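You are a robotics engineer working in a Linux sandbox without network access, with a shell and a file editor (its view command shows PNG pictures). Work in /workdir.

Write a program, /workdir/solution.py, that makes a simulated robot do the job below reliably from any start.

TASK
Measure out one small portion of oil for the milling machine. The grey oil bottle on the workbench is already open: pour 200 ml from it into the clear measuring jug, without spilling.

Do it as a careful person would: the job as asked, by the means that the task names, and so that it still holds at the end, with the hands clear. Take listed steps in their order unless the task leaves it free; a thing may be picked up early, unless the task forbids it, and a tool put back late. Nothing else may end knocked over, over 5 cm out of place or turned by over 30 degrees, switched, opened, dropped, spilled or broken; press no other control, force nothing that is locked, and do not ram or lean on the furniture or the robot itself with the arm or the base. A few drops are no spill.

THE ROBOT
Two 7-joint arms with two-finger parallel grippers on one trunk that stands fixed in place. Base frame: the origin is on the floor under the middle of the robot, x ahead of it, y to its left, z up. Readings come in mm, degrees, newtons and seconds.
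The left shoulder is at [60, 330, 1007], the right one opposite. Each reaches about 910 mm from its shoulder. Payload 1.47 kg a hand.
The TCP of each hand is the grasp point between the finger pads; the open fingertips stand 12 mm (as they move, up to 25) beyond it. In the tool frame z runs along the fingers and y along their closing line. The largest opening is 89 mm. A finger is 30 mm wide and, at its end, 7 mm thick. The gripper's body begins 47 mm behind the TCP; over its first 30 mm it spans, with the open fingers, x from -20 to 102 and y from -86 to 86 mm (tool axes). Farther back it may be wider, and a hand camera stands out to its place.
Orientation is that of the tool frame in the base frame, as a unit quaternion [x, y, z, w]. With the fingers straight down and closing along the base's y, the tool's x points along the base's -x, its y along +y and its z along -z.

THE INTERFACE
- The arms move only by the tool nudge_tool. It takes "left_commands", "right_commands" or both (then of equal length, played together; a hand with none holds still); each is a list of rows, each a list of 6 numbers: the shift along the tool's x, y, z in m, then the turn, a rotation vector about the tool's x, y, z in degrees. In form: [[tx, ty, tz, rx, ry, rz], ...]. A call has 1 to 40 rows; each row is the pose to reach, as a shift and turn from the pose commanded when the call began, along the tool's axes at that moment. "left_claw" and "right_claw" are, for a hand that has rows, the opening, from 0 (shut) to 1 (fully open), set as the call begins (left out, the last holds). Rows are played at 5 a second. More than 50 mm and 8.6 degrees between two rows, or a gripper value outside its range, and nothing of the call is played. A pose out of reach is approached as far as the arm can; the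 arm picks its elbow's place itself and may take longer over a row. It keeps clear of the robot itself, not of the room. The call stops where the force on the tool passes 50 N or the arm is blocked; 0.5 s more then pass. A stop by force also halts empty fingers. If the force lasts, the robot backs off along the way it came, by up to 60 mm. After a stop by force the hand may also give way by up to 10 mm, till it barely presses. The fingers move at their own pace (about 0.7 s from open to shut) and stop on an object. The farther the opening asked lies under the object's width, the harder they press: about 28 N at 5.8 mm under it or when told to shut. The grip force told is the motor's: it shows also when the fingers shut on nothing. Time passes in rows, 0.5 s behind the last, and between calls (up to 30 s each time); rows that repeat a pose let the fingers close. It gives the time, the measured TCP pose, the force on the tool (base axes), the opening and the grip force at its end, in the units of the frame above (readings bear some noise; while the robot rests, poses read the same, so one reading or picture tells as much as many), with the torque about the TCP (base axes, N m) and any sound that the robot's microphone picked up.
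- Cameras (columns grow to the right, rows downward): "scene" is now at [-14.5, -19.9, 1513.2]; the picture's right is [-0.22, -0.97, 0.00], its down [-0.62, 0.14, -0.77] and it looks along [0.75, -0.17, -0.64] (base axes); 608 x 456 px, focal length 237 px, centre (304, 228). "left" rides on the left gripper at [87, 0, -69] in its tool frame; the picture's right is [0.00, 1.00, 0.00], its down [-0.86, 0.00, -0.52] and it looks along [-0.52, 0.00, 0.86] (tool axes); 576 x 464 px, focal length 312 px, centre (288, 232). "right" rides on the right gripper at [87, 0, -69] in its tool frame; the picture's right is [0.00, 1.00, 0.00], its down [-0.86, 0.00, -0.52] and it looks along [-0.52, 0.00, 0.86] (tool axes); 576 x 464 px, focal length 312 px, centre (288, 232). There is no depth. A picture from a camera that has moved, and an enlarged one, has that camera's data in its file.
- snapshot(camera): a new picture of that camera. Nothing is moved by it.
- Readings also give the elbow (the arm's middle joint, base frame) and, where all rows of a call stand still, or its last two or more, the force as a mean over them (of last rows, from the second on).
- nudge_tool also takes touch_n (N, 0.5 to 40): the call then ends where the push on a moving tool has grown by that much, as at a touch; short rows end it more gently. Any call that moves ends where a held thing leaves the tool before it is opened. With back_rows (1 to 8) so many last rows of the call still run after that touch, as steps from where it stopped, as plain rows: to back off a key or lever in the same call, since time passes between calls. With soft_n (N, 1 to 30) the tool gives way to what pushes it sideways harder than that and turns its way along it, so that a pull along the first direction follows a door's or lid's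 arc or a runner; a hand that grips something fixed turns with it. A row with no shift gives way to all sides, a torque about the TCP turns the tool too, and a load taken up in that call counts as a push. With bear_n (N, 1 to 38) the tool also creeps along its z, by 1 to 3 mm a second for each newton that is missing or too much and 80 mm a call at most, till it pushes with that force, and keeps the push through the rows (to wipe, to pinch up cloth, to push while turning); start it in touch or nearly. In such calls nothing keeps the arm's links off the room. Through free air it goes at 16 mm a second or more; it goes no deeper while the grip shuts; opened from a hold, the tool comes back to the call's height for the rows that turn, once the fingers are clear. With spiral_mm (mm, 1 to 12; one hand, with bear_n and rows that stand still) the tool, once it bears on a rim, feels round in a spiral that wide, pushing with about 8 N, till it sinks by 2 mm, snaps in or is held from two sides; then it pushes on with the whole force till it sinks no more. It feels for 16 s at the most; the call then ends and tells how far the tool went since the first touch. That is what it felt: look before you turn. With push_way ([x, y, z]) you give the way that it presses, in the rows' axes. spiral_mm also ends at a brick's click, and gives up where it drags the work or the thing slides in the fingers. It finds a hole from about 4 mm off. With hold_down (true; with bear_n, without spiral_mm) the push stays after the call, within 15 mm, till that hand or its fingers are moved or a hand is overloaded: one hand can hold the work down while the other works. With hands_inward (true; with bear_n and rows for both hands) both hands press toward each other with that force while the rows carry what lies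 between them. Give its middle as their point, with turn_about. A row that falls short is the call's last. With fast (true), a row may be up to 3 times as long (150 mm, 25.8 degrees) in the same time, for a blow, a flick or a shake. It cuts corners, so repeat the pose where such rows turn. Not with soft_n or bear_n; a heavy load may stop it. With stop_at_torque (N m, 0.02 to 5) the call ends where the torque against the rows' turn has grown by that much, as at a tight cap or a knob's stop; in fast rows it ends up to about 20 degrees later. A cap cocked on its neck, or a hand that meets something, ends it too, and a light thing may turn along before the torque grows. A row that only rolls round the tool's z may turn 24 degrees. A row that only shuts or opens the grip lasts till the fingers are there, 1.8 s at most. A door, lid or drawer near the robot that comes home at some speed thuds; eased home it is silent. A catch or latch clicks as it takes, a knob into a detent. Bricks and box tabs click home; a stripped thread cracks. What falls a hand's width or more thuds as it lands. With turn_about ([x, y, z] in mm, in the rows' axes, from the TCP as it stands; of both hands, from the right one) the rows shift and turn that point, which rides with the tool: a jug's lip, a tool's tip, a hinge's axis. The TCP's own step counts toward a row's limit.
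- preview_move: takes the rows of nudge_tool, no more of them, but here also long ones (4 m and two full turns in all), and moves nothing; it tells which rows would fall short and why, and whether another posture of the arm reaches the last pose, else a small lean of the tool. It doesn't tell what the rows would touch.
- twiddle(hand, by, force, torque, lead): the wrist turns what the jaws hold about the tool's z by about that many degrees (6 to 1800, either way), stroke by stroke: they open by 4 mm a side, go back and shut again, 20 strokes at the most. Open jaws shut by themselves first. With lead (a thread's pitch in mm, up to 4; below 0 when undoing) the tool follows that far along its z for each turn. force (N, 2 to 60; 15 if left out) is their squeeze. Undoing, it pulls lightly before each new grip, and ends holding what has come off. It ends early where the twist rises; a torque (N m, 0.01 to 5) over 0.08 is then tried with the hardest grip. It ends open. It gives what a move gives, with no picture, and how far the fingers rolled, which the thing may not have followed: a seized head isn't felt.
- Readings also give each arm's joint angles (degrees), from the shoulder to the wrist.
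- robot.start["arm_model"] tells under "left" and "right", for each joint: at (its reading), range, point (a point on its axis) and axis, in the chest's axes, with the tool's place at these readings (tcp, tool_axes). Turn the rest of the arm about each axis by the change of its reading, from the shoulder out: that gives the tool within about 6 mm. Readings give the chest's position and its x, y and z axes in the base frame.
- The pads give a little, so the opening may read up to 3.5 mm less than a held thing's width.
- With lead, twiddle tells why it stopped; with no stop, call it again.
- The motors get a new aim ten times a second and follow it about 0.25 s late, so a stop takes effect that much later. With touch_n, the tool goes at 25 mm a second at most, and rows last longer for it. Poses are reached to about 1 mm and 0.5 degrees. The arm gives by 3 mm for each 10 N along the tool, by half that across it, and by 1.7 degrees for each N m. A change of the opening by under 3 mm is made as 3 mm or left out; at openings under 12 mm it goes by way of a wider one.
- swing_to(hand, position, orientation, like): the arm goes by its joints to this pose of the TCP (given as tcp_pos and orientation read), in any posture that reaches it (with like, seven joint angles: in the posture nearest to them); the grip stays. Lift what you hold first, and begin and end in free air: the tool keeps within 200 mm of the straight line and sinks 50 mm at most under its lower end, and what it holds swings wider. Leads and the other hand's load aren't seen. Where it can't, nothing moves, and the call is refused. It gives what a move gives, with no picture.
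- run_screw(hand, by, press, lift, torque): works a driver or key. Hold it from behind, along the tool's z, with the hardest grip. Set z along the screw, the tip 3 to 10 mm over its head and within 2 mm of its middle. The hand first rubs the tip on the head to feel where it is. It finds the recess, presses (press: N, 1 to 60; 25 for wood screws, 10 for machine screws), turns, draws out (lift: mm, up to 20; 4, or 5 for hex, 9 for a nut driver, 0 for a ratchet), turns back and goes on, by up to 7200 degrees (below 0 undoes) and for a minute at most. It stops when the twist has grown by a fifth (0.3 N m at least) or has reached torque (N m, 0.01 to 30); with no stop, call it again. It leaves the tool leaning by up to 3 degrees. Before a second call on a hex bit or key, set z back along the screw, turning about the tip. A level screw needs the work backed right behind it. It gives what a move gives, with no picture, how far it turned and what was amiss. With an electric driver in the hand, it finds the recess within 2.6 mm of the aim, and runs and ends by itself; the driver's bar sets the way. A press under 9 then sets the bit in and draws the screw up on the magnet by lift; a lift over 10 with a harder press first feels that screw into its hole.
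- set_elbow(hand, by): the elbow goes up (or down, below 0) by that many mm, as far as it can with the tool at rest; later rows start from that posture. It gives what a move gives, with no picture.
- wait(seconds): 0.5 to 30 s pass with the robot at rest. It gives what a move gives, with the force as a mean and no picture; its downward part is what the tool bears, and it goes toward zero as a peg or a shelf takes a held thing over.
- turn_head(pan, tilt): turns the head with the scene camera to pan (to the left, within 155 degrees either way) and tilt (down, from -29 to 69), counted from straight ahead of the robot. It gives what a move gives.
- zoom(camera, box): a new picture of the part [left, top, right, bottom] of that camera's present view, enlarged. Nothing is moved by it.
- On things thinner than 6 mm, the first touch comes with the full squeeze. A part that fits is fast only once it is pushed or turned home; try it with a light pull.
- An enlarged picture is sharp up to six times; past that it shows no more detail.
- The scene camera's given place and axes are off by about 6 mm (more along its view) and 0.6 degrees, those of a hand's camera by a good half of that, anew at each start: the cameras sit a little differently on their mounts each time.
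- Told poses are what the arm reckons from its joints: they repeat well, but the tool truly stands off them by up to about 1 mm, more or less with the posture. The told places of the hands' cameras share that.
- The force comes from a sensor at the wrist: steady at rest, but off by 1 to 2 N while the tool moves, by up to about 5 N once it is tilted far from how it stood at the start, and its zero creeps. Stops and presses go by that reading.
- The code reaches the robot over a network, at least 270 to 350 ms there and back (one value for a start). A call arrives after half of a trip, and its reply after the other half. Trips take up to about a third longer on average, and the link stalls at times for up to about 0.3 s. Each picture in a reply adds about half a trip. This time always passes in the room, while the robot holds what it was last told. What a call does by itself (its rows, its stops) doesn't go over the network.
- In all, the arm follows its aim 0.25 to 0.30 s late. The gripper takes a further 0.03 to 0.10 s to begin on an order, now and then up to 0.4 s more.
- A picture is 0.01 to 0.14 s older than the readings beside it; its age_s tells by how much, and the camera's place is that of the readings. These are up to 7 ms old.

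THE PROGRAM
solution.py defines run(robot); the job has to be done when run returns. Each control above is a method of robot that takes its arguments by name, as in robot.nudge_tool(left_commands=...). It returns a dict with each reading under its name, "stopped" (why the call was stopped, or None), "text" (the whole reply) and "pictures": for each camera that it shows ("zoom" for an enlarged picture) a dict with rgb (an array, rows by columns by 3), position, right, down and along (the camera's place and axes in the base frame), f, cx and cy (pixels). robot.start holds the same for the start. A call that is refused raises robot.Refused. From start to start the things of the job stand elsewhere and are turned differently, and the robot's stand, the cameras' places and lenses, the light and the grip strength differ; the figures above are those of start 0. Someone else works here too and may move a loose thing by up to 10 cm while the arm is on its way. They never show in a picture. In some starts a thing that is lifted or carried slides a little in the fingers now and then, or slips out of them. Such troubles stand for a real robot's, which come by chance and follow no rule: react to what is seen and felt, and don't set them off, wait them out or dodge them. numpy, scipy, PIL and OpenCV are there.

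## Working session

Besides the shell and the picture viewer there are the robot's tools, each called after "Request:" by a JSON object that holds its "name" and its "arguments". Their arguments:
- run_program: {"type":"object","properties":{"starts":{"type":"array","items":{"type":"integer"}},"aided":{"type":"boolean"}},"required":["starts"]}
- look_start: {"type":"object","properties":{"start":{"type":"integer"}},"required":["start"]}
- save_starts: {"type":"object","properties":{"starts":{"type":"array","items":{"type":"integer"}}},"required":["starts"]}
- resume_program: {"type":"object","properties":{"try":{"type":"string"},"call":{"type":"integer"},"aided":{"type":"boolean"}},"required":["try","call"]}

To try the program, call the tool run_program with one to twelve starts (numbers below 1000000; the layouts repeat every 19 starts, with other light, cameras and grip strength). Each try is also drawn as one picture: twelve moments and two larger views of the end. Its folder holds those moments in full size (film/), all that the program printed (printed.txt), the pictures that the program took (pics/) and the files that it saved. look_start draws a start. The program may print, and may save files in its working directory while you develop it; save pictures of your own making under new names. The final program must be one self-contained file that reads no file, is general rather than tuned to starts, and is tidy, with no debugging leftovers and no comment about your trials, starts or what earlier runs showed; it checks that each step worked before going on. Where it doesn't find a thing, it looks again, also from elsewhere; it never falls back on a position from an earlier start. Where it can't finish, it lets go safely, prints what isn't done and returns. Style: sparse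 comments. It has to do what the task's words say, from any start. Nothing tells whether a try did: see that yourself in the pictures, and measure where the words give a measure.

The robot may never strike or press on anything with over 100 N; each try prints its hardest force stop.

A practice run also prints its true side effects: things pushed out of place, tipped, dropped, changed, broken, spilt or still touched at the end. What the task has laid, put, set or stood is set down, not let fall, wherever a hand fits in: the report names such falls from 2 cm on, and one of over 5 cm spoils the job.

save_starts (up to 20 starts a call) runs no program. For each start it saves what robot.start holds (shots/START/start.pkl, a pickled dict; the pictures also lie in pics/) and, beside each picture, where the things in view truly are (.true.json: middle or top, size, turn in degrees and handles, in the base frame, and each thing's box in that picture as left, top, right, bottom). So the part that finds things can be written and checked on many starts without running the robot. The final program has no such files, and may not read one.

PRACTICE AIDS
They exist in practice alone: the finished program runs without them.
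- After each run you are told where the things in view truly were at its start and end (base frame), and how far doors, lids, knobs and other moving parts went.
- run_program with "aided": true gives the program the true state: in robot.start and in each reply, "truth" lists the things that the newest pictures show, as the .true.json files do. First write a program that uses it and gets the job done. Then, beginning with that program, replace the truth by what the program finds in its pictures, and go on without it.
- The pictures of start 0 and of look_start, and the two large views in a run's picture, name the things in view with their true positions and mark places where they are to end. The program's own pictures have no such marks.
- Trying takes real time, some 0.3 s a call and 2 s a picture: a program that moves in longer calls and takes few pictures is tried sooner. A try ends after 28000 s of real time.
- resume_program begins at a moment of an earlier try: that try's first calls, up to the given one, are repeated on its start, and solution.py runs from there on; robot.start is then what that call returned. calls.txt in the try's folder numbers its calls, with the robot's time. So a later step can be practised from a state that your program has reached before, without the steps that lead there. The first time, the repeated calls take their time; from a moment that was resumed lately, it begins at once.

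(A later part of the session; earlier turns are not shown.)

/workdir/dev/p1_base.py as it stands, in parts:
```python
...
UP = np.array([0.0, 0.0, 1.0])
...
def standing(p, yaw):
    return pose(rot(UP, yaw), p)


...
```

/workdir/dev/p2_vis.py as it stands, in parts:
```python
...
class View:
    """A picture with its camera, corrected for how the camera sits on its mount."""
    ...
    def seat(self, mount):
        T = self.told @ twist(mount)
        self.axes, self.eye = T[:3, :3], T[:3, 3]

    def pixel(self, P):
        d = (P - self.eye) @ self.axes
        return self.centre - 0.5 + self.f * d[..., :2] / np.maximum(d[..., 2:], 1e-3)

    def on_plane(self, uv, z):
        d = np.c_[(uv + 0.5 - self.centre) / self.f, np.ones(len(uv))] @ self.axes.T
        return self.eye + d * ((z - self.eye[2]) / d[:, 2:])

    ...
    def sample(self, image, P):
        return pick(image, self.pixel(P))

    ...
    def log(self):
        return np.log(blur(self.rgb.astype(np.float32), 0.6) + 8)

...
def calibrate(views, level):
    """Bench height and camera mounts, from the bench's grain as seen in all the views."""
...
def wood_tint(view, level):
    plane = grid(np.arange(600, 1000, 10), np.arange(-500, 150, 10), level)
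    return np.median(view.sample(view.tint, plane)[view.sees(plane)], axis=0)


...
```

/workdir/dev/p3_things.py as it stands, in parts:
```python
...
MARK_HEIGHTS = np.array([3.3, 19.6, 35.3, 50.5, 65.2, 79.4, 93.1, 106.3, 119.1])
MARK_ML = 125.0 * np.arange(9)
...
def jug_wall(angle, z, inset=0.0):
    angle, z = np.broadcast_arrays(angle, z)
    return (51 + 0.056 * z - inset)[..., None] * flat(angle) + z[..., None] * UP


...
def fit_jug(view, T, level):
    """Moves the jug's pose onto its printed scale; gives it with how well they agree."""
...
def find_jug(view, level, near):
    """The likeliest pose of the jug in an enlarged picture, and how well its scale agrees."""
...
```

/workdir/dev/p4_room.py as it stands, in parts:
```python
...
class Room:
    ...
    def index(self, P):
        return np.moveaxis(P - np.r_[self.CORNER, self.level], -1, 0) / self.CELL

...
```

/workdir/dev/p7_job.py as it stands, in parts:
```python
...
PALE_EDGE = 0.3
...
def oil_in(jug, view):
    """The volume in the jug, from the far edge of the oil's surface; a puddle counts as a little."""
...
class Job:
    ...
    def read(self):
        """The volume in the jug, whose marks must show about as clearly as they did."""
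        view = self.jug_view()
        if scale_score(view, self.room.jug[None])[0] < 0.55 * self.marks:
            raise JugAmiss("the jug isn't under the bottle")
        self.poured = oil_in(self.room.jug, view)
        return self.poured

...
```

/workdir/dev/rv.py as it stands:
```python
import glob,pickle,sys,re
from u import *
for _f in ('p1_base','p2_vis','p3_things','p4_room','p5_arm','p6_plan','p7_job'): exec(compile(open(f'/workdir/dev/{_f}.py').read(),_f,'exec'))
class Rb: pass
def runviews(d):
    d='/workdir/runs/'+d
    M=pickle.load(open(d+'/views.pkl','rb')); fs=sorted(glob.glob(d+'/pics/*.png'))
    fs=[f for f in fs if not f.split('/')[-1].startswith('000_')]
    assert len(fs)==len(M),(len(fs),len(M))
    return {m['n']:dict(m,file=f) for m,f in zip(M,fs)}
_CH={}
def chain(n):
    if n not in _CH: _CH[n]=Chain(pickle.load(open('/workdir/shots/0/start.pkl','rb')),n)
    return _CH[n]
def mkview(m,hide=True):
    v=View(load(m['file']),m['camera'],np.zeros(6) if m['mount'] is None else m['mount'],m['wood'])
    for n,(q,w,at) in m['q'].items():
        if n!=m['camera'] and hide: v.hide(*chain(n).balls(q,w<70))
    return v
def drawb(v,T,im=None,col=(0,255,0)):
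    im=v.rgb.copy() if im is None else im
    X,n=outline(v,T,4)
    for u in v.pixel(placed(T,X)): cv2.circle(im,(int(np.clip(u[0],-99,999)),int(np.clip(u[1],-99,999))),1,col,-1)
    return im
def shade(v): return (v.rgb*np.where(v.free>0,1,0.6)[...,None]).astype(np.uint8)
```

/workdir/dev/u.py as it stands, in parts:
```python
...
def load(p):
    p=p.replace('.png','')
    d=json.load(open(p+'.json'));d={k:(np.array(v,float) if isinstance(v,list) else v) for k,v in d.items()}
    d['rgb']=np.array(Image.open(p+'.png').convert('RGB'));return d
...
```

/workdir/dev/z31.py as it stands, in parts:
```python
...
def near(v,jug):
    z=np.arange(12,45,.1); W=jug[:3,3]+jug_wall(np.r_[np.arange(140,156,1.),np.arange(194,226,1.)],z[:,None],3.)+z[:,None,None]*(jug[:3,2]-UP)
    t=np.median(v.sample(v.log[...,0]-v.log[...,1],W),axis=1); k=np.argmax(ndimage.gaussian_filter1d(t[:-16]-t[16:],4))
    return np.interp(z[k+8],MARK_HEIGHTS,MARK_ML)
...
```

```bash
cd /workdir; sed -n 900,1434p solution.py
```

```text
        return spots[order], cost[order]

    def landing(self, arm, grasp, spot):
        """The spot, or the nearest place to it where the held bottle can stand and the hand get away."""
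        offsets = grid(np.arange(-140, 141, 20), np.arange(-140, 141, 20), 0).reshape(-1, 3)
        around = shifted(spot, offsets[np.argsort(np.linalg.norm(offsets, axis=1))])
        bare = self.room.off_edge(placed(around, BOTTLE_BALLS[:9:4, :3])).min(axis=1) > 35
        for spots in (spot[None], around[bare]):
            if len(spots):
                paths = spots[:, None] @ grasp.way_in[::-1]
                cost = self.rate(arm, paths, self.carried_to(arm, arm.T, paths[:, 0], arm.q), least=0)[0]
                free = np.isfinite(cost) & (self.room_for(spots) > 5)
                if free.any():
                    return spots[free.argmax()]
        return spot

    def transfer(self, bottle, spots, costs):
        """The arm, grasp, posture and spot for standing the bottle elsewhere."""
        spots = np.concatenate([spots, spots @ standing(np.zeros(3), 180)])
        costs = np.tile(costs, 2) + np.abs(wrap(yaw_of(spots) - yaw_of(bottle)))
        options = [(np.inf,)]
        for arm in self.arms.values():
            holds = self.holds(arm, bottle, SIDE_GRASPS, 4) + self.holds(arm, bottle, NECK_GRASPS, 8)
            for cost, grasp, postures in holds:
                q = self.carried_to(arm, bottle @ grasp.tool, spots @ grasp.tool, postures[-1])
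                total = cost + costs + self.rate(arm, spots[:, None] @ grasp.way_in[::-1], q)[0]
                options.append((total.min(), arm, grasp, postures[0], spots[total.argmin()]))
        best = min(options, key=lambda option: option[0])
        if best[0] == np.inf:
            raise Setback("neither hand can move the bottle")
        return best[1:]


# ---------------------------------------------------------------- the oil

# What the bottle can hold at each tilt.
TILTS = np.array([50, 60, 65, 70, 73, 76, 79, 91, 96, 105])
CAPACITY_ML = np.array([990, 950, 920, 874, 835, 778, 687, 142, -30, -200])
# The stream weakens by a factor of e for each FADE_ML that has left, and runs on for a while after the stop.
FADE_ML, AFTERFLOW_S = 110.0, 0.8
# How much more than is missing the tilt has to release, for the pour to take about POUR_S.
MISSING_ML, SURPLUS_ML, POUR_S = (10, 30, 80, 200), (0, 25, 52, 100), 4.3
# The oil's colour fades out this far under the edge of its surface.
PALE_EDGE = 0.3
PUDDLE_ML = 30.0


def tilt_keeping(ml):
    return float(np.interp(-ml, -CAPACITY_ML, TILTS))


def seconds_left(before, volumes, every):
    """How long the stream needs to reach the target, from evenly timed readings."""
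    start, goal, y = (np.exp(np.divide(ml, FADE_ML)) for ml in (before, TARGET_ML, volumes[-6:]))
    t = every * (np.arange(len(y)) - (len(y) - 1) / 2)
    rate = max((t @ y + 0.3 * (goal - start) / POUR_S) / (t @ t + 0.3), 0.01)
    return (goal - y.mean()) / rate - t[-1]


def oil_in(jug, view):
    """The volume in the jug, from the far edge of the oil's surface; a puddle counts as a little."""
    away = jug[:3, 3] - view.eye
    arc = np.degrees(np.arctan2(away[1], away[0])) + np.linspace(-55, 55, 45)
    z = np.arange(-2, 70, 0.25)
    wall = jug[:3, 3] + jug_wall(arc, z[:, None], 3.0) + z[:, None, None] * (jug[:3, 2] - UP)
    blue = view.sample(view.log[..., 2], wall)
    step = ndimage.gaussian_filter1d(np.median(blue[8:] - blue[:-8], axis=1), 1.5)
    k = 1 + step[1:-1].argmax()
    floor = placed(jug, jug_wall(np.arange(0, 360, 10), 4.0, np.arange(10, 50, 5)[:, None]))
    puddle = PUDDLE_ML * (view.sample(view.tint, floor)[..., 1] - view.wood[1] > 0.15).mean()
    if step[k] < 0.15:
        return puddle
    return max(puddle, np.interp(z[k + 4] + 0.25 * peak(step[k - 1:k + 2]) + PALE_EDGE, MARK_HEIGHTS, MARK_ML))


# ---------------------------------------------------------------- the job

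HOME = {"right": (pose(aim(10, 35), [480, -400, 1250]), [5, -40, 0, 130, 0, 40, 0]),
        "left": (pose(aim(-10, 35), [480, 320, 1250]), [12, -40, 0, 130, 0, 40, 0])}
POURING_ATTEMPTS, ATTEMPTS = 11, 14


class JugAmiss(Setback):
    """The jug has to be looked at afresh."""


class Hold:
    """The bottle in a hand; between the pads it may slip down, slip outward and pitch."""

    def __init__(self, arm, grasp):
        self.arm, self.grasp, self.slip = arm, grasp, np.zeros(3)
        self.held = np.linalg.inv(grasp.tool)

    def bottle(self):
        return self.arm.at @ self.held

    def tilt(self):
        return np.degrees(np.arccos(min(self.bottle()[2, 2], 1)))

    def insecure(self):
        return np.any(np.abs(self.slip) > [8 if self.grasp.by_neck else 36, 16, 14])

    def helds(self, slips):
        down, out, pitch = slips.T
        slides = pose(np.eye(3), np.outer(out, flat(self.grasp.heading)) - np.outer(down, UP))
        return pose(rot([0, 1, 0], pitch), np.zeros(3)) @ np.linalg.inv(self.grasp.tool) @ slides

    def match(self, views, slips, band):
        bottles, aside = self.arm.at @ self.helds(slips), 1.5 * band * self.arm.at[:3, 1]
        each = [[edge_strength(v, shifted(bottles, k * aside), band) for k in (-1, 0, 1)] for v in views]
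        return np.max(each, axis=1).mean(axis=0) - 0.015 * np.sqrt(np.abs(slips - self.slip) @ [1, 2, 3])

    def track(self, views):
        coarse = [lattice([down], range(-4, 25, 4), range(-18, 19, 3)) for down in range(0, 100, 4)]
        scores = np.concatenate([self.match(views, slips, 2) for slips in coarse])
        seeds = np.r_[[self.slip], np.concatenate(coarse)[np.argsort(-scores)[:3]]]
        fine = seeds[:, None] + lattice(range(-4, 5), range(-3, 4), range(-2, 3))
        scores = np.concatenate([self.match(views, slips, 1.1) for slips in fine])
        if scores.max() > 0.38:
            self.slip = np.concatenate(fine)[scores.argmax()]
            self.held = self.helds(self.slip[None])[0]

    def move(self, bottles):
        path = bottles @ np.linalg.inv(self.held)
        self.arm.go(np.r_[line(self.arm.T, path[0], 35, 8), path[1:]])


class Eyes:
    def __init__(self, robot, arms):
        self.robot, self.arms = robot, arms
        self.mounts, self.wood, self.latest = {}, {}, {}

    def view(self, pic, camera):
        view = View(pic, camera, self.mounts.get(camera, np.zeros(6)), self.wood.get(camera))
        for arm in self.arms.values():
            if arm.name != camera:
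                view.hide(*arm.chain.balls(arm.q, arm.width < 70))
        return view

    def snap(self, camera):
        self.latest[camera] = self.view(self.robot.snapshot(camera=camera)["pictures"][camera], camera)
        return self.latest[camera]

    def zoom(self, at, half, camera="scene"):
        """An enlarged view of what lies within about half mm of a point."""
        whole = self.latest[camera]
        size = np.array(whole.rgb.shape[1::-1])
        box = size * np.clip(2 * half * whole.scale(at) / size[1], 1 / 6, 1)
        corner = np.clip(whole.pixel(at) - box / 2, 0, size - box)
        reply = self.robot.zoom(camera=camera, box=np.r_[corner, corner + box].round().astype(int).tolist())
        return self.view(reply["pictures"]["zoom"], camera)

    def tune(self, views, others):
        """Calibrates the cameras on the views, corrects the others as well, and gives the bench's height."""
        level, self.mounts = calibrate(views, 880.0)
        for v in views + others:
            v.seat(self.mounts[v.camera])
        self.wood = {v.camera: wood_tint(v, level) for v in views}
        for v in views + others:
            v.wood = self.wood[v.camera]
        return level


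class Job:
    def __init__(self, robot):
        self.robot = robot
        self.arms = {name: Arm(robot, name) for name in HOME}
        self.eyes = Eyes(robot, self.arms)
        self.room = self.plan = self.bottle = self.origin = None
        self.hold = self.reach = self.spout = None
        self.content = self.marks = None
        self.tilt, self.poured, self.look_s = 0.0, 0.0, 0.5
        self.measured = self.tidy = self.doubted = False

    # ------------------------------------------------------------ looking

    def hover(self, ahead, inward):
        """Moves both hands to an offset from their resting places."""
        goals = {arm: shifted(HOME[arm.name][0], [ahead, side * dy, 0])
                 for arm, side, dy in zip(self.arms.values(), (1, -1), inward)}
        count = int(max(gap(arm.T, T)[0] for arm, T in goals.items()) / 45) + 1
        reply = self.robot.nudge_tool(**{f"{arm.name}_commands": arm.rows(blend(arm.T, T, shares(count)))
                                         for arm, T in goals.items()})
        for arm, T in goals.items():
            arm.note(reply)
            arm.T = arm.at if arm.stopped else T
        if reply["stopped"]:
            raise Setback(f"the arms were held up ({reply['stopped']})")

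    def seek_jug(self, first, level, bottle):
        def views():
            yield first
            for y in (300, -350):
                yield self.eyes.zoom(np.array([720, y, level]), 330)
            for name in ("left", "right"):
                yield self.eyes.snap(name)

        best, most = None, FAINT
        for view in views():
            for guess in jug_guesses(view, level, 3) if best is None else [best]:
                jug, match = find_jug(self.eyes.zoom(guess[:3, 3] + 70 * UP, 125, view.camera), level, guess)
                if match > CLEAR:
                    return jug
                if match > most:
                    best, most = jug, match
        if best is not None:
            return best
        if self.room and off_bottle(bottle, np.linspace(first.eye, self.room.jug[:3, 3] + 60 * UP, 60)).min() < 50:
            return self.room.jug  # Behind the bottle for now; it is looked at again before any oil runs.
        raise Setback("the jug isn't seen")

    def survey(self, attempt):
        """Finds the bench, the bottle, the jug and all that is in the way; each attempt looks from elsewhere."""
        eyes, aside = self.eyes, (0, 1, -1)[attempt % 3]
        hands = []
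        for ahead, inward in ((0, (0, 60)), (70, (0, 60)), (70, (200, 230)), (0, (200, 230))):
            self.hover(ahead, np.array(inward) + [30 * aside, -30 * aside])
            hands.append([eyes.snap(name) for name in self.arms])
        self.hover(0, (0, 0))
        self.robot.turn_head(pan=-3 + 6 * aside, tilt=38)
        head = eyes.snap("scene")
        middle = eyes.zoom(np.array([720, -20 + 50 * aside, 930]), 330)
        close = [] if self.bottle is None else [self.bottle_view()]
        views = [middle, *hands[0], *hands[2]]
        level = eyes.tune(views, [head, *hands[1], *hands[3], *close])
        bottle = find_bottle(views + close, level)
        if bottle is None:
            raise Setback("no standing bottle is seen")
        clouds = [stereo(a, b, level) for near, far in ((0, 1), (3, 2)) for a, b in zip(hands[near], hands[far])]
        room = Room(clouds, views + [head], level, bottle, self.seek_jug(middle, level, bottle))
        if bottle[0, 3] < room.front - 10:
            raise Setback("no bottle is seen on the bench")
        self.room, self.plan, self.bottle = room, Planner(self.arms, room, head.eye), bottle

    def bottle_view(self):
        return self.eyes.zoom(self.bottle[:3, 3] + 110 * UP, 200)

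    def watch_bottle(self, arm, refine=True):
        """Checks that the bottle still stands where it was seen."""
        views = [self.eyes.snap(arm.name), self.bottle_view()]
        T, share = fit_bottle(views, self.bottle, (10, 10, 0, 0, 0, 10))
        far, turn = gap(T, self.bottle)
        if share < 0.3 or far > 12 or turn > 10:
            found = find_bottle(views, self.room.level, self.bottle)
            self.bottle = self.bottle if found is None else found
            raise Setback("the bottle isn't where it was")
        if refine:
            self.bottle = T

    def jug_view(self):
        return self.eyes.zoom(self.room.jug[:3, 3] + 110 * UP, 125)

    def watch_jug(self):
        """Checks that the jug stands where it was seen; gives the picture, or None where the jug is hidden."""
        room, view = self.room, self.jug_view()
        T, match = fit_jug(view, room.jug, room.level)
        if match < CLEAR:
            around = self.eyes.zoom(room.jug[:3, 3] + 70 * UP, 125 if match > FAINT else 200)
            found, better = find_jug(around, room.level, room.jug)
            if better > max(match, FAINT) + 0.07:
                T, match, view = found, better, around
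        if match > FAINT and gap(T, room.jug)[0] > (8 if match > READABLE else 20):
            room.jug = T
            raise JugAmiss("the jug isn't where it was")
        if match > CLEAR:
            room.jug = T
        return view if match > READABLE else None

    def watch_hold(self):
        hold = self.hold
        hold.track([self.eyes.zoom(placed(hold.bottle(), LIP[None])[0] - 60 * UP, 150), self.eyes.snap(hold.arm.name)])

    # ------------------------------------------------------------ handling

    def swing(self, arm, T, like):
        *via, like = self.plan.swing_way(arm, like, self.bottle) if self.plan else [like]
        for q in via:
            arm.swing(arm.chain.forward(q[None])[0][0], q)
        arm.swing(T, like)

    def park(self, arm):
        T, like = HOME[arm.name]
        like = arm.chain.solve(T, np.array([like], float), 20)[0][0]
        if gap(arm.T, T)[0] > 3 or np.abs(arm.q - like).max() > 30:
            self.swing(arm, T, like)

    def take(self, arm, grasp, posture):
        arm.failed.append(posture)  # Until the fingers have closed on the bottle.
        self.swing(arm, self.bottle @ grasp.above, posture)
        self.reach = arm, grasp, self.bottle
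        for stage, mm in ((grasp.before, 35), (grasp.way_in[-3], 35), (grasp.tool, 14)):
            self.watch_bottle(arm)
            arm.go(line(arm.T, self.bottle @ stage, mm))
        self.watch_bottle(arm, refine=False)
        arm.rest(0.8)
        unladen = arm.force[2]
        arm.grip(0)
        if abs(arm.width - grasp.width) > 6:
            raise Setback("the fingers didn't close on the bottle")
        arm.failed.pop()
        self.origin = self.bottle if self.origin is None else self.origin
        self.hold = Hold(arm, grasp)
        self.hold.move(line(self.bottle, shifted(self.bottle, LIFT * UP), 5))
        arm.rest(1.2)
        if unladen - arm.force[2] < 1.5:
            self.set_down()
            raise Setback("the bottle didn't come up")
        self.check_hold()

    def check_hold(self):
        """Follows the bottle's slips; after a long one, stands it on the bench so that it is taken afresh."""
        self.watch_hold()
        x, _, z = self.hold.bottle()[:3, 3] - self.room.level * UP
        if z > 7 and not self.hold.insecure():
            return
        if self.spout and self.tilt > 0:
            self.tip(0, 4)
            self.watch_hold()
        elif z > LIFT + 15 or x < self.room.front + 30:
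            return
        self.set_down()
        raise Setback("the bottle has slipped in the fingers")

    def carry(self, bottle):
        hold = self.hold
        self.spout = None
        for leg in self.plan.route(hold.arm, bottle @ np.linalg.inv(hold.held), hold.held):
            hold.move(leg)
            self.check_hold()
            self.watch_jug()

    def set_down(self):
        """Lowers the bottle until it stands, lets go and withdraws."""
        hold, arm = self.hold, self.hold.arm
        now = hold.bottle()
        spot = standing([now[0, 3], now[1, 3], self.room.level], yaw_of(now))
        arm.play(line(arm.T, shifted(spot, -16 * UP) @ np.linalg.inv(hold.held), 1.2), touch_n=3)
        if not arm.stopped:
            raise Setback("the bottle didn't meet the bench")
        self.bottle = spot
        self.let_go()

    def put_down(self, spot):
        arm = self.hold.arm
        self.carry(shifted(self.plan.landing(arm, self.hold.grasp, spot), LIFT * UP))
        self.set_down()
        self.watch_bottle(arm)
        self.park(arm)

    def let_go(self):
        """Opens the hand and takes it out the way it went in."""
        if self.hold:
            arm, grasp = self.hold.arm, self.hold.grasp
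            upright = rot(UP, yaw_of(self.hold.bottle()))
            self.reach = arm, grasp, pose(upright, arm.T[:3, 3] - upright @ grasp.tool[:3, 3])
        arm, grasp, bottle = self.reach
        self.hold = self.reach = self.spout = None
        arm.grip(1)
        way = bottle @ grasp.way_in
        nearest = int(np.argmin([gap(T, arm.T)[0] for T in way]))
        arm.play(line(arm.T, way[min(nearest, 3)], 30))
        arm.go(line(arm.T, shifted(arm.T, (way[0, 2, 3] - arm.T[2, 3]) * UP), 30))

    def move_bottle(self, spots, costs):
        arm, grasp, posture, spot = self.plan.transfer(self.bottle, spots, costs)
        self.take(arm, grasp, posture)
        self.watch_jug()
        self.put_down(spot)

    # ------------------------------------------------------------ pouring

    def tip(self, tilt, step):
        """Tilts the bottle over the jug, by at most step degrees a row."""
        tilts = self.tilt + (tilt - self.tilt) * shares(int(abs(tilt - self.tilt) / step) + 1)
        self.hold.move(np.array([pouring(*self.spout, t) for t in tilts]) @ self.hold.grasp.facing)
        self.tilt = tilt

    def right_bottle(self):
        """Tilts the bottle back, from wherever the pour stands, until no oil can run."""
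        self.tilt = self.hold.tilt()
        if self.spout and self.tilt > 46:
            self.tip(45, 5)

    def bring_to_jug(self):
        hold = self.hold
        self.watch_jug()
        cost, heading = self.plan.rate_pours(hold.arm, hold.arm.T, hold.held @ hold.grasp.facing, hold.arm.q)
        if cost == np.inf:
            raise Setback("the jug can't be reached with this hold")
        self.carry(pouring(self.room.jug, heading, 0) @ hold.grasp.facing)
        self.spout, self.tilt = (self.room.jug, heading), 0.0
        self.tip(45, 3.5)
        self.check_hold()
        view = self.watch_jug()
        if view is None:
            raise Setback("the jug is hidden")
        self.marks, self.poured = scale_score(view, self.room.jug[None])[0], oil_in(self.room.jug, view)

    def read(self):
        """The volume in the jug, whose marks must show about as clearly as they did."""
        view = self.jug_view()
        if scale_score(view, self.room.jug[None])[0] < 0.55 * self.marks:
            raise JugAmiss("the jug isn't under the bottle")
        self.poured = oil_in(self.room.jug, view)
        return self.poured

    def gauge(self):
        """Tilts in small steps until the first drops land, which tells how full the bottle is."""
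        times = []
        for kept in range(850, 200, -30):
            self.tip(tilt_keeping(kept), 2.5)
            times.append(self.hold.arm.time)
            if self.read() > 3:
                beyond = np.interp(self.poured, (3, 17, 45), (-6, 22, 130))
                self.content = np.interp(self.hold.tilt(), TILTS, CAPACITY_ML) + beyond
                if len(times) > 2:
                    self.look_s = 0.55 * (np.median(np.diff(times)) - 0.7)
                return
        raise Setback("no oil comes")

    def dose(self):
        """Pours what is missing in one brisk go, and tilts back in time for the afterflow."""
        kept = self.content - TARGET_ML - np.interp(TARGET_ML - self.poured, MISSING_ML, SURPLUS_ML)
        for _ in range(4):
            before, volumes, left = self.poured, [], POUR_S
            self.tip(tilt_keeping(kept), 2.5)
            while len(volumes) < 4 or (len(volumes) < 14 and left < POUR_S + 0.8):
                volumes.append(max([self.read(), *volumes]))
                left = seconds_left(before, volumes, self.look_s)
                spare = left - self.look_s - AFTERFLOW_S
                if spare < self.look_s or volumes[-1] > TARGET_ML - 8:
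                    time.sleep(np.clip(spare, 0, self.look_s))
                    self.tip(self.tilt - 24, 6.1)
                    self.hold.arm.rest(3)
                    self.read()
                    return
            if volumes[-1] <= PUDDLE_ML:
                self.content -= 50
                raise JugAmiss("no level is seen in the jug")
            kept -= np.clip(FADE_ML * np.log(left / POUR_S), 10, 60)
        raise Setback("too little oil comes")

    def pour(self):
        for _ in range(5):
            try:
                if self.spout is None:
                    self.bring_to_jug()
                if self.content is None:
                    self.gauge()
                if self.poured < TARGET_ML - 14:
                    self.dose()
            except JugAmiss:
                self.right_bottle()
                self.spout = None
                continue
            if self.poured >= TARGET_ML - 14:
                self.measured = True
                for tilt in (45, 0):
                    self.tip(tilt, 4)
                    self.check_hold()
                return
        raise Setback("the portion isn't measured out yet")

    # ------------------------------------------------------------ the whole

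    def clear(self):
        """Puts down what is held and takes the hands away."""
        if self.hold:
            self.hold.arm.rest(1)
            if self.hold.arm.width > self.hold.grasp.width - 8:
                self.right_bottle()
                self.watch_hold()
                self.put_down(self.bottle)
        if self.hold or self.reach:
            self.let_go()
        for arm in self.arms.values():
            self.park(arm)

    def astray(self, mm, deg):
        """Whether the bottle stands farther than this from where it was first taken."""
        if self.origin is None:
            return False
        turn = wrap(yaw_of(self.bottle) - yaw_of(self.origin), 180)
        return gap(self.bottle, self.origin)[0] > mm or abs(turn) > deg

    def work(self, attempt):
        self.clear()
        self.survey(attempt)
        if not self.measured and attempt < POURING_ATTEMPTS:
            hold = self.plan.pouring_hold(self.bottle)
            if hold is None:
                self.move_bottle(*self.plan.free_spots(self.bottle))
                hold = self.plan.pouring_hold(self.bottle)
            if hold is None:
                raise Setback("the bottle can't be held for pouring")
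            self.take(self.arms["left"], *hold)
            self.pour()
            self.put_down(self.bottle)
        if self.astray(20, 15):
            if self.plan.room_for(self.origin) <= 5 and not self.doubted:
                self.doubted = True
                raise Setback("the bottle's place doesn't look free")
            self.move_bottle(self.origin[None], np.zeros(1))
        self.tidy = not self.astray(50, 30)

    def give_up(self):
        """Stands the bottle on the bench, where it came from or else where it is."""
        for step in (self.clear, self.clear, lambda: self.hold and self.set_down(), self.clear):
            try:
                step()
            except (Setback, self.robot.Refused):
                pass

    def report(self):
        if not self.measured:
            print(f"Not done: only about {self.poured:.0f} ml of oil are in the jug.")
        elif self.poured > TARGET_ML + 15:
            print(f"Not done well: about {self.poured:.0f} ml of oil are in the jug, which is too much.")
        else:
            print(f"Done: about {self.poured:.0f} ml of oil are in the jug.")
        if self.origin is not None and not self.tidy:
            print("Not done: the bottle may not be back in its place.")


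def run(robot):
    job = Job(robot)
    for attempt in range(ATTEMPTS):
        try:
            job.work(attempt)
            break
        except (Setback, robot.Refused) as trouble:
            print(f"Setback: {trouble}.")
    else:
        job.give_up()
    job.report()
```

```bash
cd /workdir; cat dev/hooks.py; cat dev/mk.sh; cat dev/z25.py; cat dev/z32.py; cat runs/054_start206/printed.txt; ls runs/054_start206 runs/054_start206/pics | head -150
```

```text
# ---- development hooks
import pickle as _pk, time as _tm
_F = open("log.txt", "w")
np.set_printoptions(precision=1, suppress=True, linewidth=200)
def _log(*a):
    print(*[round(float(x), 2) if isinstance(x, (float, np.floating)) else x for x in a], file=_F, flush=True)
Job.log = staticmethod(_log)
_TRUTH = {}
_VIEWS = []
_NOW = {}
def _ps(T):
    return "None" if T is None else "[%.1f %.1f %.1f y%.1f t%.1f]" % (*T[:3, 3], yaw_of(T), np.degrees(np.arccos(min(T[2, 2], 1))))
class _Spy:
    def __init__(s, r): s.r = r; s.start = r.start; s.Refused = r.Refused; s.n = 0
    def __getattr__(s, name):
        def f(**k):
            s.n += 1
            r = getattr(s.r, name)(**k)
            for t in r.get("truth") or []:
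                key = (t["centre"], t.get("yaw"), t.get("tilt"))
                old = _TRUTH.get(t["name"]); _NOW[t["name"]] = key
                if t["name"] == "way oil bottle" and _JOB[0] and _JOB[0].hold: continue
                if old is None and ("bottle" in t["name"] or "jug" in t["name"]) or old is not None and (np.abs(np.array(old[0]) - key[0]).max() > 1.5 or abs((old[1] or 0) - (key[1] or 0)) > 1.5):
                    _log("   TRUTH", t["name"], key)
                _TRUTH[t["name"]] = key if old is None or np.abs(np.array(old[0]) - key[0]).max() > 1.5 or abs((old[1] or 0) - (key[1] or 0)) > 1.5 else old
            if name in ("nudge_tool", "swing_to", "wait"):
                for h in ("left", "right"):
                    if h + "_commands" in k and len(k) < 4 and not ("left_commands" in k and "right_commands" in k) or k.get("hand") == h:
                        _log("  #%d" % s.n, name, h, len(k.get(h + "_commands", [])), r["time"], np.array(r[h + "_tcp_pos"]), np.array(r[h + "_joint angles"]).round().astype(int), "F", np.array(r[h + "_wrist_force"]), "M", r[h + "_moment"], r[h + "_grip_width"], r["stopped"] or "", [l for l in r["text"].split("\n") if "sound" in l or "heard" in l] or "")
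            _SPY[0] = s.n
            return r
        return f
_SPY = [0]
def _wrap(cls, name, after):
    old = getattr(cls, name) if cls else globals()[name]
    def f(*a, **k):
        t = _tm.process_time(); r = old(*a, **k); after(r, a, _tm.process_time() - t); return r
    setattr(cls, name, f) if cls else globals().__setitem__(name, f)
def _keep(v, a, t):
    v.n = _SPY[0]
    _VIEWS.append(dict(n=v.n, camera=v.camera, mount=a[0].mounts.get(v.camera), wood=v.wood, q={k: (x.q, x.width, x.at) for k, x in a[0].arms.items()}, f=v.f, centre=v.centre,
                       jug=_JOB[0].room.jug if _JOB[0].room else None, bottle=_JOB[0].bottle, held=_JOB[0].hold and _JOB[0].hold.held, grasp=_JOB[0].hold and _JOB[0].hold.grasp.tool, tilt=_JOB[0].tilt, time=max(x.time for x in a[0].arms.values()), truth=_NOW.get("way oil bottle"), slip=_JOB[0].hold and _JOB[0].hold.slip, hand=_JOB[0].hold and _JOB[0].hold.arm.name, level=_JOB[0].room.level if _JOB[0].room else None))
    _pk.dump(_VIEWS, open("views.pkl", "wb"))
_JOB = [None]
_wrap(Job, "__init__", lambda r, a, t: _JOB.__setitem__(0, a[0]))
_wrap(Eyes, "view", _keep)
_wrap(Job, "survey", lambda r, a, t: (_log("survey", t, a[0].room.level, a[0].room.front, a[0].room.left, _ps(a[0].bottle), _ps(a[0].room.jug)), _pk.dump((a[0].room.__dict__, a[0].bottle), open("room%d.pkl" % a[1], "wb"))))
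_wrap(None, "fit_bottle", lambda r, a, t: len(a[0]) < 3 and _log(" fit_bottle", a[0][0].n, _ps(a[1]), "->", _ps(r[0]), r[1]))
_wrap(None, "fit_jug", lambda r, a, t: _log(" fit_jug", a[0].n, _ps(r[0]), r[1]))
_wrap(Job, "take", lambda r, a, t: _log("taken", a[1].name, "neck" if a[2].by_neck else "side", a[2].heading))
_wrap(Planner, "pouring_hold", lambda r, a, t: _log("pouring_hold", r is not None, t))
_wrap(Planner, "transfer", lambda r, a, t: _log("transfer", r[0].name, r[1].by_neck, _ps(r[3]), t))
_wrap(Hold, "track", lambda r, a, t: _log(" track", a[1][0].n, a[0].slip, t, (a[0].arm.at @ a[0].held @ [0, 0, 111.5, 1])[:3], _NOW.get("way oil bottle")))
_wrap(Job, "read", lambda r, a, t: _log("dose", a[0].hold.arm.time, a[0].tilt, a[0].content, r, a[0].look_s))
_wrap(None, "seconds_left", lambda r, a, t: _log("  left", r))
_wrap(Planner, "landing", lambda r, a, t: _log("landing", _ps(r), "asked", _ps(a[3]), t))
_wrap(Job, "report", lambda r, a, t: a[0].room and _log("final", oil_in(a[0].room.jug, a[0].jug_view())))
_init = Setback.__init__
Setback.__init__ = lambda s, m: (_init(s, m), _log("setback", m))[0]
_run = run
def run(robot):
    _run(_Spy(robot))
#!/bin/bash
cd /workdir/dev; cat p1_base.py p2_vis.py p3_things.py p4_room.py p5_arm.py p6_plan.py p7_job.py "$@" > ../solution.py; python -m py_compile ../solution.py
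import sys
from rv import *
ims=[]
for d in sorted(glob.glob(f'/workdir/runs/{sys.argv[1]}_*')):
    L=[l.split() for l in open(d+'/calls.txt') if l[0].isdigit()]
    fs=[f for f in sorted(glob.glob(d+'/pics/*.png')) if not f.split('/')[-1].startswith('000_')]
    P=[i for i,l in enumerate(L) if l[3] in ('zoom','snapshot')]; assert len(P)==len(fs)
    i=[i for i,l in enumerate(L) if l[3]=='wait' and float(l[1])-float(L[i-1][1])>3 and L[i+1][3]=='zoom'][-1]
    v=View(load(fs[P.index(i+1)]),'scene',wood=np.array([.5,.1]))
    c=v.on_plane(np.array([v.rgb.shape[1::-1]])/2.,993.)[0]
    jug,m=find_jug(v,880.,standing(c-110*UP,0))
    # near edge: where the side of the oil (redder) gives way to its surface
    z=np.arange(12,45,.2); W=jug[:3,3]+jug_wall(np.r_[np.arange(140,156,1.),np.arange(194,226,1.)],z[:,None],3.)+z[:,None,None]*(jug[:3,2]-UP)
    t=np.median(v.sample(v.log[...,0]-v.log[...,1],W),axis=1); k=np.argmax(ndimage.gaussian_filter1d(t[:-8]-t[8:],2))
    ml=np.interp(z[k+4],MARK_HEIGHTS,MARK_ML); print(d[-3:],'match %.2f near edge %.0f'%(m,ml),end='; ')
    c=v.pixel(placed(jug,jug_wall(180,32)[None])[0]); h=int(30*v.scale(jug[:3,3])); S=300; Z=S/(2*h)
    x0,y0=int(c[0])-h,int(c[1])-h
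    im=cv2.resize(np.ascontiguousarray(np.pad(v.rgb,((0,200),(0,200),(0,0)))[y0:y0+2*h,x0:x0+2*h]),(S,S),interpolation=cv2.INTER_CUBIC).astype(float)
    im=np.clip(im*170/np.percentile(im,95),0,255).astype(np.uint8)
    for vol,col in ((150,(0,255,255)),(200,(0,255,0)),(250,(255,255,255))):
        zz=np.interp(vol,MARK_ML,MARK_HEIGHTS)
        for u in (v.pixel(jug[:3,3]+jug_wall(np.arange(130,250,12),zz,3.0)+zz*(jug[:3,2]-UP))+0.5-[x0,y0])*Z: cv2.circle(im,(int(u[0]),int(u[1])),2,col,-1)
    cv2.putText(im,d.split('/')[-1],(5,18),0,0.55,(255,255,0),2); ims.append(im)
montage(ims,'/tmp/z25.png',4)
import sys
from rv import *
def near_edge(jug,view,ml):
    z=np.interp(ml,MARK_ML,MARK_HEIGHTS)+np.arange(-5.5,5.6,0.25)
    arc=np.r_[np.arange(140,156),np.arange(194,226)]
    wall=jug[:3,3]+jug_wall(arc,z[:,None],3.0)+z[:,None,None]*(jug[:3,2]-UP)
    red=view.sample(view.log[...,0]-view.log[...,1],wall)
    step=ndimage.gaussian_filter1d(np.median(red[:-8]-red[8:],axis=1),1.5)
    k=1+step[1:-1].argmax()
    return np.interp(z[k+4]+0.25*peak(step[k-1:k+2]),MARK_HEIGHTS,MARK_ML),step[k]
R=[]
for d in sorted(x.split('/')[-1] for a in sys.argv[1:] for x in glob.glob(f'/workdir/runs/{a}_*')):
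    V=runviews(d); ks=[k for k in V if V[k]['tilt']>55 and V[k]['camera']=='scene']
    row=[]
    for k in ks[-9:]:
        v=mkview(V[k],False); far=oil_in(V[k]['jug'],v)
        if far>45: n,s=near_edge(V[k]['jug'],v,far); row.append((far,n-far,s))
    R.append((d,np.array(row)))
pickle.dump(R,open('/tmp/z32.pkl','wb'))
for d,r in R[-12:]: print(d[-3:],' '.join('%.0f:%+.0f/%.2f'%tuple(x) for x in r))
fin=np.array([r[-1,1] for d,r in R]); print(len(R),'final off',fin.mean().round(1),fin.std().round(1),fin.min().round(1),fin.max().round(1))
for lo,hi in ((45,70),(70,100),(100,130),(130,160),(160,185)):
    e=np.array([x[1]-r[-1,1] for d,r in R for x in r[:-1] if lo<=x[0]<hi]); s=[x[2] for d,r in R for x in r[:-1] if lo<=x[0]<hi]
    print(lo,hi,len(e),e.mean().round(1),e.std().round(1),'step',np.min(s).round(3),np.median(s).round(3))
Setback: the bottle has slipped in the fingers.
Done: about 195 ml of oil are in the jug.
runs/054_start206:
calls.txt
film
film.png
pics
printed.txt
solution.py

runs/054_start206/pics:
000_left.json
000_left.png
000_right.json
000_right.png
000_scene.json
000_scene.png
005_right.json
005_right.png
006_left.json
006_left.png
008_right.json
008_right.png
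009_left.json
009_left.png
012_right.json
012_right.png
013_left.json
013_left.png
015_right.json
015_right.png
016_left.json
016_left.png
020_scene.json
020_scene.png
021_zoom.json
021_zoom.png
022_zoom.json
022_zoom.png
025_right.json
025_right.png
026_zoom.json
026_zoom.png
028_right.json
028_right.png
029_zoom.json
029_zoom.png
031_right.json
031_right.png
033_zoom.json
033_zoom.png
035_right.json
035_right.png
036_zoom.json
036_zoom.png
043_zoom.json
043_zoom.png
044_right.json
044_right.png
045_zoom.json
045_zoom.png
048_zoom.json
048_zoom.png
049_right.json
049_right.png
050_zoom.json
050_zoom.png
057_right.json
057_right.png
058_zoom.json
058_zoom.png
062_left.json
062_left.png
063_zoom.json
063_zoom.png
065_left.json
065_left.png
066_zoom.json
066_zoom.png
069_left.json
069_left.png
070_zoom.json
070_zoom.png
072_left.json
072_left.png
073_zoom.json
073_zoom.png
080_zoom.json
080_zoom.png
081_left.json
081_left.png
082_zoom.json
082_zoom.png
085_zoom.json
085_zoom.png
086_left.json
086_left.png
087_zoom.json
087_zoom.png
089_zoom.json
089_zoom.png
091_left.json
091_left.png
092_zoom.json
092_zoom.png
093_zoom.json
093_zoom.png
096_zoom.json
096_zoom.png
097_left.json
097_left.png
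098_zoom.json
098_zoom.png
100_zoom.json
100_zoom.png
101_left.json
101_left.png
103_zoom.json
103_zoom.png
105_zoom.json
105_zoom.png
106_left.json
106_left.png
107_zoom.json
107_zoom.png
110_zoom.json
110_zoom.png
112_zoom.json
112_zoom.png
115_zoom.json
115_zoom.png
117_zoom.json
117_zoom.png
119_zoom.json
119_zoom.png
121_zoom.json
121_zoom.png
123_zoom.json
123_zoom.png
126_zoom.json
126_zoom.png
128_zoom.json
128_zoom.png
130_zoom.json
130_zoom.png
131_zoom.json
131_zoom.png
132_zoom.json
132_zoom.png
133_zoom.json
133_zoom.png
137_zoom.json
```

```bash
cd /workdir; cat dev/rv.py; cat dev/z31.py; cat runs/054_start206/calls.txt | cut -c1-110 | sed -n '1,30p;100,175p'
```

```text
import glob,pickle,sys,re
from u import *
for _f in ('p1_base','p2_vis','p3_things','p4_room','p5_arm','p6_plan','p7_job'): exec(compile(open(f'/workdir/dev/{_f}.py').read(),_f,'exec'))
class Rb: pass
def runviews(d):
    d='/workdir/runs/'+d
    M=pickle.load(open(d+'/views.pkl','rb')); fs=sorted(glob.glob(d+'/pics/*.png'))
    fs=[f for f in fs if not f.split('/')[-1].startswith('000_')]
    assert len(fs)==len(M),(len(fs),len(M))
    return {m['n']:dict(m,file=f) for m,f in zip(M,fs)}
_CH={}
def chain(n):
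    if n not in _CH: _CH[n]=Chain(pickle.load(open('/workdir/shots/0/start.pkl','rb')),n)
    return _CH[n]
def mkview(m,hide=True):
    v=View(load(m['file']),m['camera'],np.zeros(6) if m['mount'] is None else m['mount'],m['wood'])
    for n,(q,w,at) in m['q'].items():
        if n!=m['camera'] and hide: v.hide(*chain(n).balls(q,w<70))
    return v
def drawb(v,T,im=None,col=(0,255,0)):
    im=v.rgb.copy() if im is None else im
    X,n=outline(v,T,4)
    for u in v.pixel(placed(T,X)): cv2.circle(im,(int(np.clip(u[0],-99,999)),int(np.clip(u[1],-99,999))),1,col,-1)
    return im
def shade(v): return (v.rgb*np.where(v.free>0,1,0.6)[...,None]).astype(np.uint8)
import sys
from rv import *
def near(v,jug):
    z=np.arange(12,45,.1); W=jug[:3,3]+jug_wall(np.r_[np.arange(140,156,1.),np.arange(194,226,1.)],z[:,None],3.)+z[:,None,None]*(jug[:3,2]-UP)
    t=np.median(v.sample(v.log[...,0]-v.log[...,1],W),axis=1); k=np.argmax(ndimage.gaussian_filter1d(t[:-16]-t[16:],4))
    return np.interp(z[k+8],MARK_HEIGHTS,MARK_ML)
if __name__=='__main__':
  for d in sys.argv[1:]:
    d='/workdir/runs/'+d
    L=[l.split() for l in open(d+'/calls.txt') if l[0].isdigit()]
    fs=[f for f in sorted(glob.glob(d+'/pics/*.png')) if not f.split('/')[-1].startswith('000_')]
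    P=[i for i,l in enumerate(L) if l[3] in ('zoom','snapshot')]
    i=[i for i,l in enumerate(L) if l[3]=='wait' and float(l[1])-float(L[i-1][1])>3 and L[i+1][3]=='zoom'][-1]
    k0=P.index(i+1); v0=View(load(fs[k0]),'scene',wood=np.array([.5,.1]))
    c=v0.on_plane(np.array([v0.rgb.shape[1::-1]])/2.,993.)[0]
    jug0,m=find_jug(v0,880.,standing(c-110*UP,0)); print(d[-12:],end=': ')
    for k in range(k0,len(fs)):
        if 'zoom' not in fs[k]: continue
        v=View(load(fs[k]),'scene',wood=np.array([.5,.1]))
        if abs(v.f/v0.f-1)>.15 or np.linalg.norm(v.pixel(c)-np.array(v.rgb.shape[1::-1])/2)>40: continue
        jug,m=fit_jug(v,jug0,880.)
        if m>.8: print('[t%s near %.0f far %.0f lean %.1f z%.1f]'%(L[P[k]][1],near(v,jug),oil_in(jug,v),np.degrees(jug[0,2]),jug[2,3]),end=' ')
    print()
1 4.0 s swing_to
2 7.6 s swing_to
3 8.9 s nudge_tool
4 9.2 s snapshot
5 9.8 s snapshot
6 11.5 s nudge_tool
7 11.8 s snapshot
8 12.3 s snapshot
9 14.4 s nudge_tool
10 14.7 s snapshot
11 15.3 s snapshot
12 17.5 s nudge_tool
13 17.8 s snapshot
14 18.3 s snapshot
15 21.3 s nudge_tool
16 22.8 s turn_head
17 23.2 s snapshot
18 23.7 s zoom
19 27.3 s zoom
20 32.2 s swing_to
21 32.6 s snapshot
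22 33.1 s zoom
23 34.6 s nudge_tool
24 35.0 s snapshot
25 35.5 s zoom
26 37.1 s nudge_tool
27 37.5 s snapshot
28 38.0 s zoom
29 39.7 s nudge_tool
30 40.1 s snapshot
100 133.3 s nudge_tool
101 133.7 s zoom
102 134.9 s nudge_tool
103 135.3 s zoom
104 136.5 s nudge_tool
105 136.9 s zoom
106 138.1 s nudge_tool
107 138.5 s zoom
108 140.1 s nudge_tool
109 140.5 s zoom
110 141.1 s zoom
111 141.6 s zoom
112 142.1 s zoom
113 144.4 s nudge_tool
114 148.2 s wait
115 148.6 s zoom
116 150.7 s nudge_tool
117 151.1 s zoom
118 151.6 s snapshot
119 155.5 s nudge_tool
120 155.8 s zoom
121 156.4 s snapshot
122 160.2 s nudge_tool
123 160.6 s zoom
124 161.1 s snapshot
125 162.0 s zoom
126 165.1 s nudge_tool
127 165.5 s zoom
128 166.0 s snapshot
129 166.9 s zoom
130 167.7 s zoom
131 172.1 s nudge_tool
132 172.6 s zoom
133 173.1 s snapshot
134 174.0 s zoom
135 177.3 s nudge_tool
136 177.7 s zoom
137 178.2 s snapshot
138 179.0 s zoom
139 184.1 s nudge_tool
140 186.7 s nudge_tool
141 188.3 s nudge_tool
142 190.2 s nudge_tool
143 190.6 s snapshot
144 191.1 s zoom
145 194.3 s swing_to
146 197.7 s swing_to
147 198.0 s snapshot
148 198.5 s zoom
149 200.8 s nudge_tool
150 201.2 s snapshot
151 201.7 s zoom
152 203.2 s nudge_tool
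153 203.5 s snapshot
154 204.1 s zoom
155 205.9 s nudge_tool
156 206.3 s snapshot
157 206.8 s zoom
158 208.7 s wait
159 211.0 s nudge_tool
160 214.1 s nudge_tool
161 216.2 s wait
162 216.5 s zoom
163 217.0 s snapshot
164 220.3 s nudge_tool
165 223.3 s nudge_tool
166 224.8 s nudge_tool
167 226.1 s nudge_tool
168 228.1 s swing_to
169 229.1 s nudge_tool
170 229.5 s snapshot
171 230.0 s snapshot
172 232.2 s nudge_tool
173 232.5 s snapshot
174 233.0 s snapshot
175 235.8 s nudge_tool
```

```bash
cd /workdir/dev; cat > z33.py <<'EOF'
# volume check for runs without hooks, with the cameras calibrated from the try's own survey
import sys
from rv import *
from z31 import near
def one(d):
    L=[l.split() for l in open(d+'/calls.txt') if l[0].isdigit()]
    fs=[f for f in sorted(glob.glob(d+'/pics/*.png')) if not f.split('/')[-1].startswith('000_')]
    P=[i for i,l in enumerate(L) if l[3] in ('zoom','snapshot')]; assert len(P)==len(fs)
    i=[i for i,l in enumerate(L) if l[3]=='wait' and float(l[1])-float(L[i-1][1])>3 and L[i+1][3]=='zoom'][-1]
    h=[j for j,l in enumerate(L[:i]) if l[3]=='turn_head'][-1]
    k=P.index(h+1)
    cam=lambda f:'scene' if 'zoom' in f or 'scene' in f else 'left' if 'left' in f else 'right'
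    views=[View(load(f),cam(f)) for f in (fs[k+1],fs[k-8],fs[k-7],fs[k-4],fs[k-3])]
    level,mounts=calibrate(views,880.)
    for v in views: v.seat(mounts[v.camera])
    wood=wood_tint(views[0],level)
    mk=lambda f:View(load(f),'scene',mounts['scene'],wood)
    k0=P.index(i+1); v0=mk(fs[k0])
    c=v0.on_plane(np.array([v0.rgb.shape[1::-1]])/2.,level+113.)[0]
    jug0,m=find_jug(v0,level,standing(c-110*UP,0))
    out=[]
    for kk in range(k,len(fs)):
        if 'zoom' not in fs[kk]: continue
        v=mk(fs[kk])
        if abs(v.f/v0.f-1)>.15 or np.linalg.norm(v.pixel(c)-np.array(v.rgb.shape[1::-1])/2)>40: continue
        if kk<k0 and out and kk<k0-3 and len(out)>3: continue
        jug,m=fit_jug(v,jug0,level)
        if m>.75: out.append((kk-k0,m,near(v,jug),oil_in(jug,v),np.degrees(jug[0,2]),np.degrees(jug[1,2]),jug[2,3]-level))
    return d,level,out,fs[k0],jug0,mounts['scene'],wood
if __name__=='__main__':
    from multiprocessing import Pool
    R=Pool(4).map(one,sorted(glob.glob(f'/workdir/runs/{sys.argv[1]}_*')))
    pickle.dump(R,open('/tmp/z33.pkl','wb'))
    for d,level,out,*_ in R:
        print(d[-3:],'%.1f'%level,open(d+'/printed.txt').read().split('about ')[-1][:3],' '.join('[%d m%.2f n%.0f f%.0f l%.1f,%.1f z%.1f]'%o for o in out if o[0]>=0)[:230])
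EOF
time python z33.py 054
```

```text
200 881.1 200 [0 m0.89 n196 f205 l0.3,-1.1 z2.6] [7 m0.89 n196 f205 l0.3,-1.1 z2.8] [10 m0.88 n197 f205 l0.3,-1.1 z2.7]
201 879.4 200 [0 m0.91 n198 f206 l0.1,-1.2 z3.3] [7 m0.91 n200 f207 l0.2,-1.2 z2.9] [10 m0.90 n199 f207 l0.3,-1.3 z1.9]
202 880.2 201 [0 m0.88 n195 f202 l0.0,-1.2 z4.5] [7 m0.88 n194 f202 l0.0,-1.2 z4.3]
203 879.5 202 [0 m0.90 n201 f206 l0.2,-1.3 z3.7] [7 m0.90 n201 f207 l0.2,-1.3 z3.5] [32 m0.90 n201 f207 l0.3,-1.2 z2.9] [35 m0.90 n201 f207 l0.3,-1.2 z3.1]
204 880.0 205 [0 m0.86 n198 f205 l0.3,-1.3 z4.2] [7 m0.85 n198 f206 l0.3,-1.3 z3.3] [14 m0.85 n197 f204 l0.2,-1.3 z4.3] [27 m0.85 n197 f205 l0.3,-1.4 z3.8] [30 m0.86 n198 f205 l0.3,-1.3 z3.9] [33 m0.85 n198 f206 l0.3,-1.3 z3.6]
205 880.0 197 [0 m0.90 n193 f199 l0.2,-1.3 z3.9] [7 m0.90 n193 f199 l0.3,-1.4 z3.3]
206 879.5 195 [0 m0.90 n188 f197 l0.5,-1.2 z2.1] [7 m0.89 n189 f197 l0.5,-1.2 z1.8] [14 m0.89 n188 f196 l0.4,-1.3 z2.5] [17 m0.89 n187 f195 l0.4,-1.4 z2.6] [52 m0.89 n187 f195 l0.4,-1.4 z2.6] [55 m0.89 n186 f195 l0.4,-1.4 z2.2]
207 879.8 200 [0 m0.92 n196 f201 l0.2,-1.3 z3.9] [7 m0.92 n195 f200 l0.2,-1.4 z4.2] [18 m0.91 n195 f200 l0.2,-1.3 z4.1] [31 m0.91 n195 f200 l0.1,-1.2 z4.5] [34 m0.91 n195 f200 l0.1,-1.3 z4.2]
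208 879.6 200 [0 m0.90 n189 f197 l0.1,-1.6 z4.3] [7 m0.90 n188 f195 l-0.1,-1.5 z5.8]
209 879.6 202 [0 m0.88 n193 f201 l-0.2,-1.5 z4.5] [7 m0.88 n194 f203 l-0.1,-1.5 z3.8] [14 m0.87 n192 f202 l-0.1,-1.6 z3.7] [17 m0.78 n158 f201 l-0.1,-1.7 z4.1]
210 879.4 201 [0 m0.92 n201 f206 l-0.0,-1.5 z4.7] [7 m0.92 n201 f206 l-0.0,-1.5 z4.7] [18 m0.91 n201 f206 l-0.0,-1.5 z4.2]
211 880.4 200 [0 m0.90 n194 f202 l-0.1,-1.5 z4.2] [7 m0.90 n193 f200 l-0.2,-1.5 z4.8] [10 m0.87 n189 f199 l-0.2,-1.7 z4.5] [13 m0.90 n193 f200 l-0.1,-1.5 z4.9] [16 m0.90 n195 f203 l0.0,-1.3 z3.5] [29 m0.90 n195 f203 l0.0,-1.3 z3.6] [32 m0.90 n1
real	2m5.818s
user	4m6.582s
sys	0m2.655s
```

```bash
cd /workdir/dev; cat > z34.py <<'EOF'
from rv import *
R=pickle.load(open('/tmp/z33.pkl','rb'))
def edges(jug,v,inset):
    z=np.arange(12,45,.1); W=jug[:3,3]+jug_wall(np.r_[np.arange(140,156,1.),np.arange(194,226,1.)],z[:,None],inset)+z[:,None,None]*(jug[:3,2]-UP)
    t=np.median(v.sample(v.log[...,0]-v.log[...,1],W),axis=1); n=z[np.argmax(ndimage.gaussian_filter1d(t[:-16]-t[16:],4))+8]
    away=jug[:3,3]-v.eye; arc=np.degrees(np.arctan2(away[1],away[0]))+np.linspace(-55,55,45)
    W=jug[:3,3]+jug_wall(arc,z[:,None],inset)+z[:,None,None]*(jug[:3,2]-UP)
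    b=v.sample(v.log[...,2],W); f=z[np.argmax(ndimage.gaussian_filter1d(np.median(b[20:]-b[:-20],axis=1),3.7))+10]
    return np.interp([n,f+PALE_EDGE],MARK_HEIGHTS,MARK_ML)
for inset in (3.0,2.5,2.0):
    E=[]
    for d,level,out,f,jug,mount,wood in R:
        v=View(load(f),'scene',mount,wood); E.append(edges(fit_jug(v,jug,level)[0],v,inset))
    E=np.array(E); print(inset,'near',E[:,0].round().astype(int),'far',E[:,1].round().astype(int),'mean',E.mean(0).round(1),'diff sd',(E[:,0]-E[:,1]).std().round(1))
EOF
python z34.py; grep -n "3.0)" p7_job.py p6_plan.py; grep -n "PALE_EDGE" p*.py
```

```text
3.0 near [196 198 195 201 198 193 188 196 189 193 201 194] far [205 205 202 206 205 198 197 201 197 201 205 201] mean [195.3 202.1] diff sd 1.5
2.5 near [200 202 199 205 201 197 193 200 193 197 205 198] far [201 202 198 203 202 196 194 197 194 198 202 198] mean [199.2 198.9] diff sd 1.7
2.0 near [204 206 204 208 205 201 197 205 196 201 209 202] far [198 200 195 200 199 193 190 193 192 195 199 196] mean [203.  195.9] diff sd 2.0
p7_job.py:34:    wall = jug[:3, 3] + jug_wall(arc, z[:, None], 3.0) + z[:, None, None] * (jug[:3, 2] - UP)
p7_job.py:162:            for y in (300, -350):
p7_job.py:163:                yield self.eyes.zoom(np.array([720, y, level]), 330)
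p7_job.py:191:        middle = eyes.zoom(np.array([720, -20 + 50 * aside, 930]), 330)
p7_job.py:13:PALE_EDGE = 0.3
p7_job.py:42:    return max(puddle, np.interp(z[k + 4] + 0.25 * peak(step[k - 1:k + 2]) + PALE_EDGE, MARK_HEIGHTS, MARK_ML))
```

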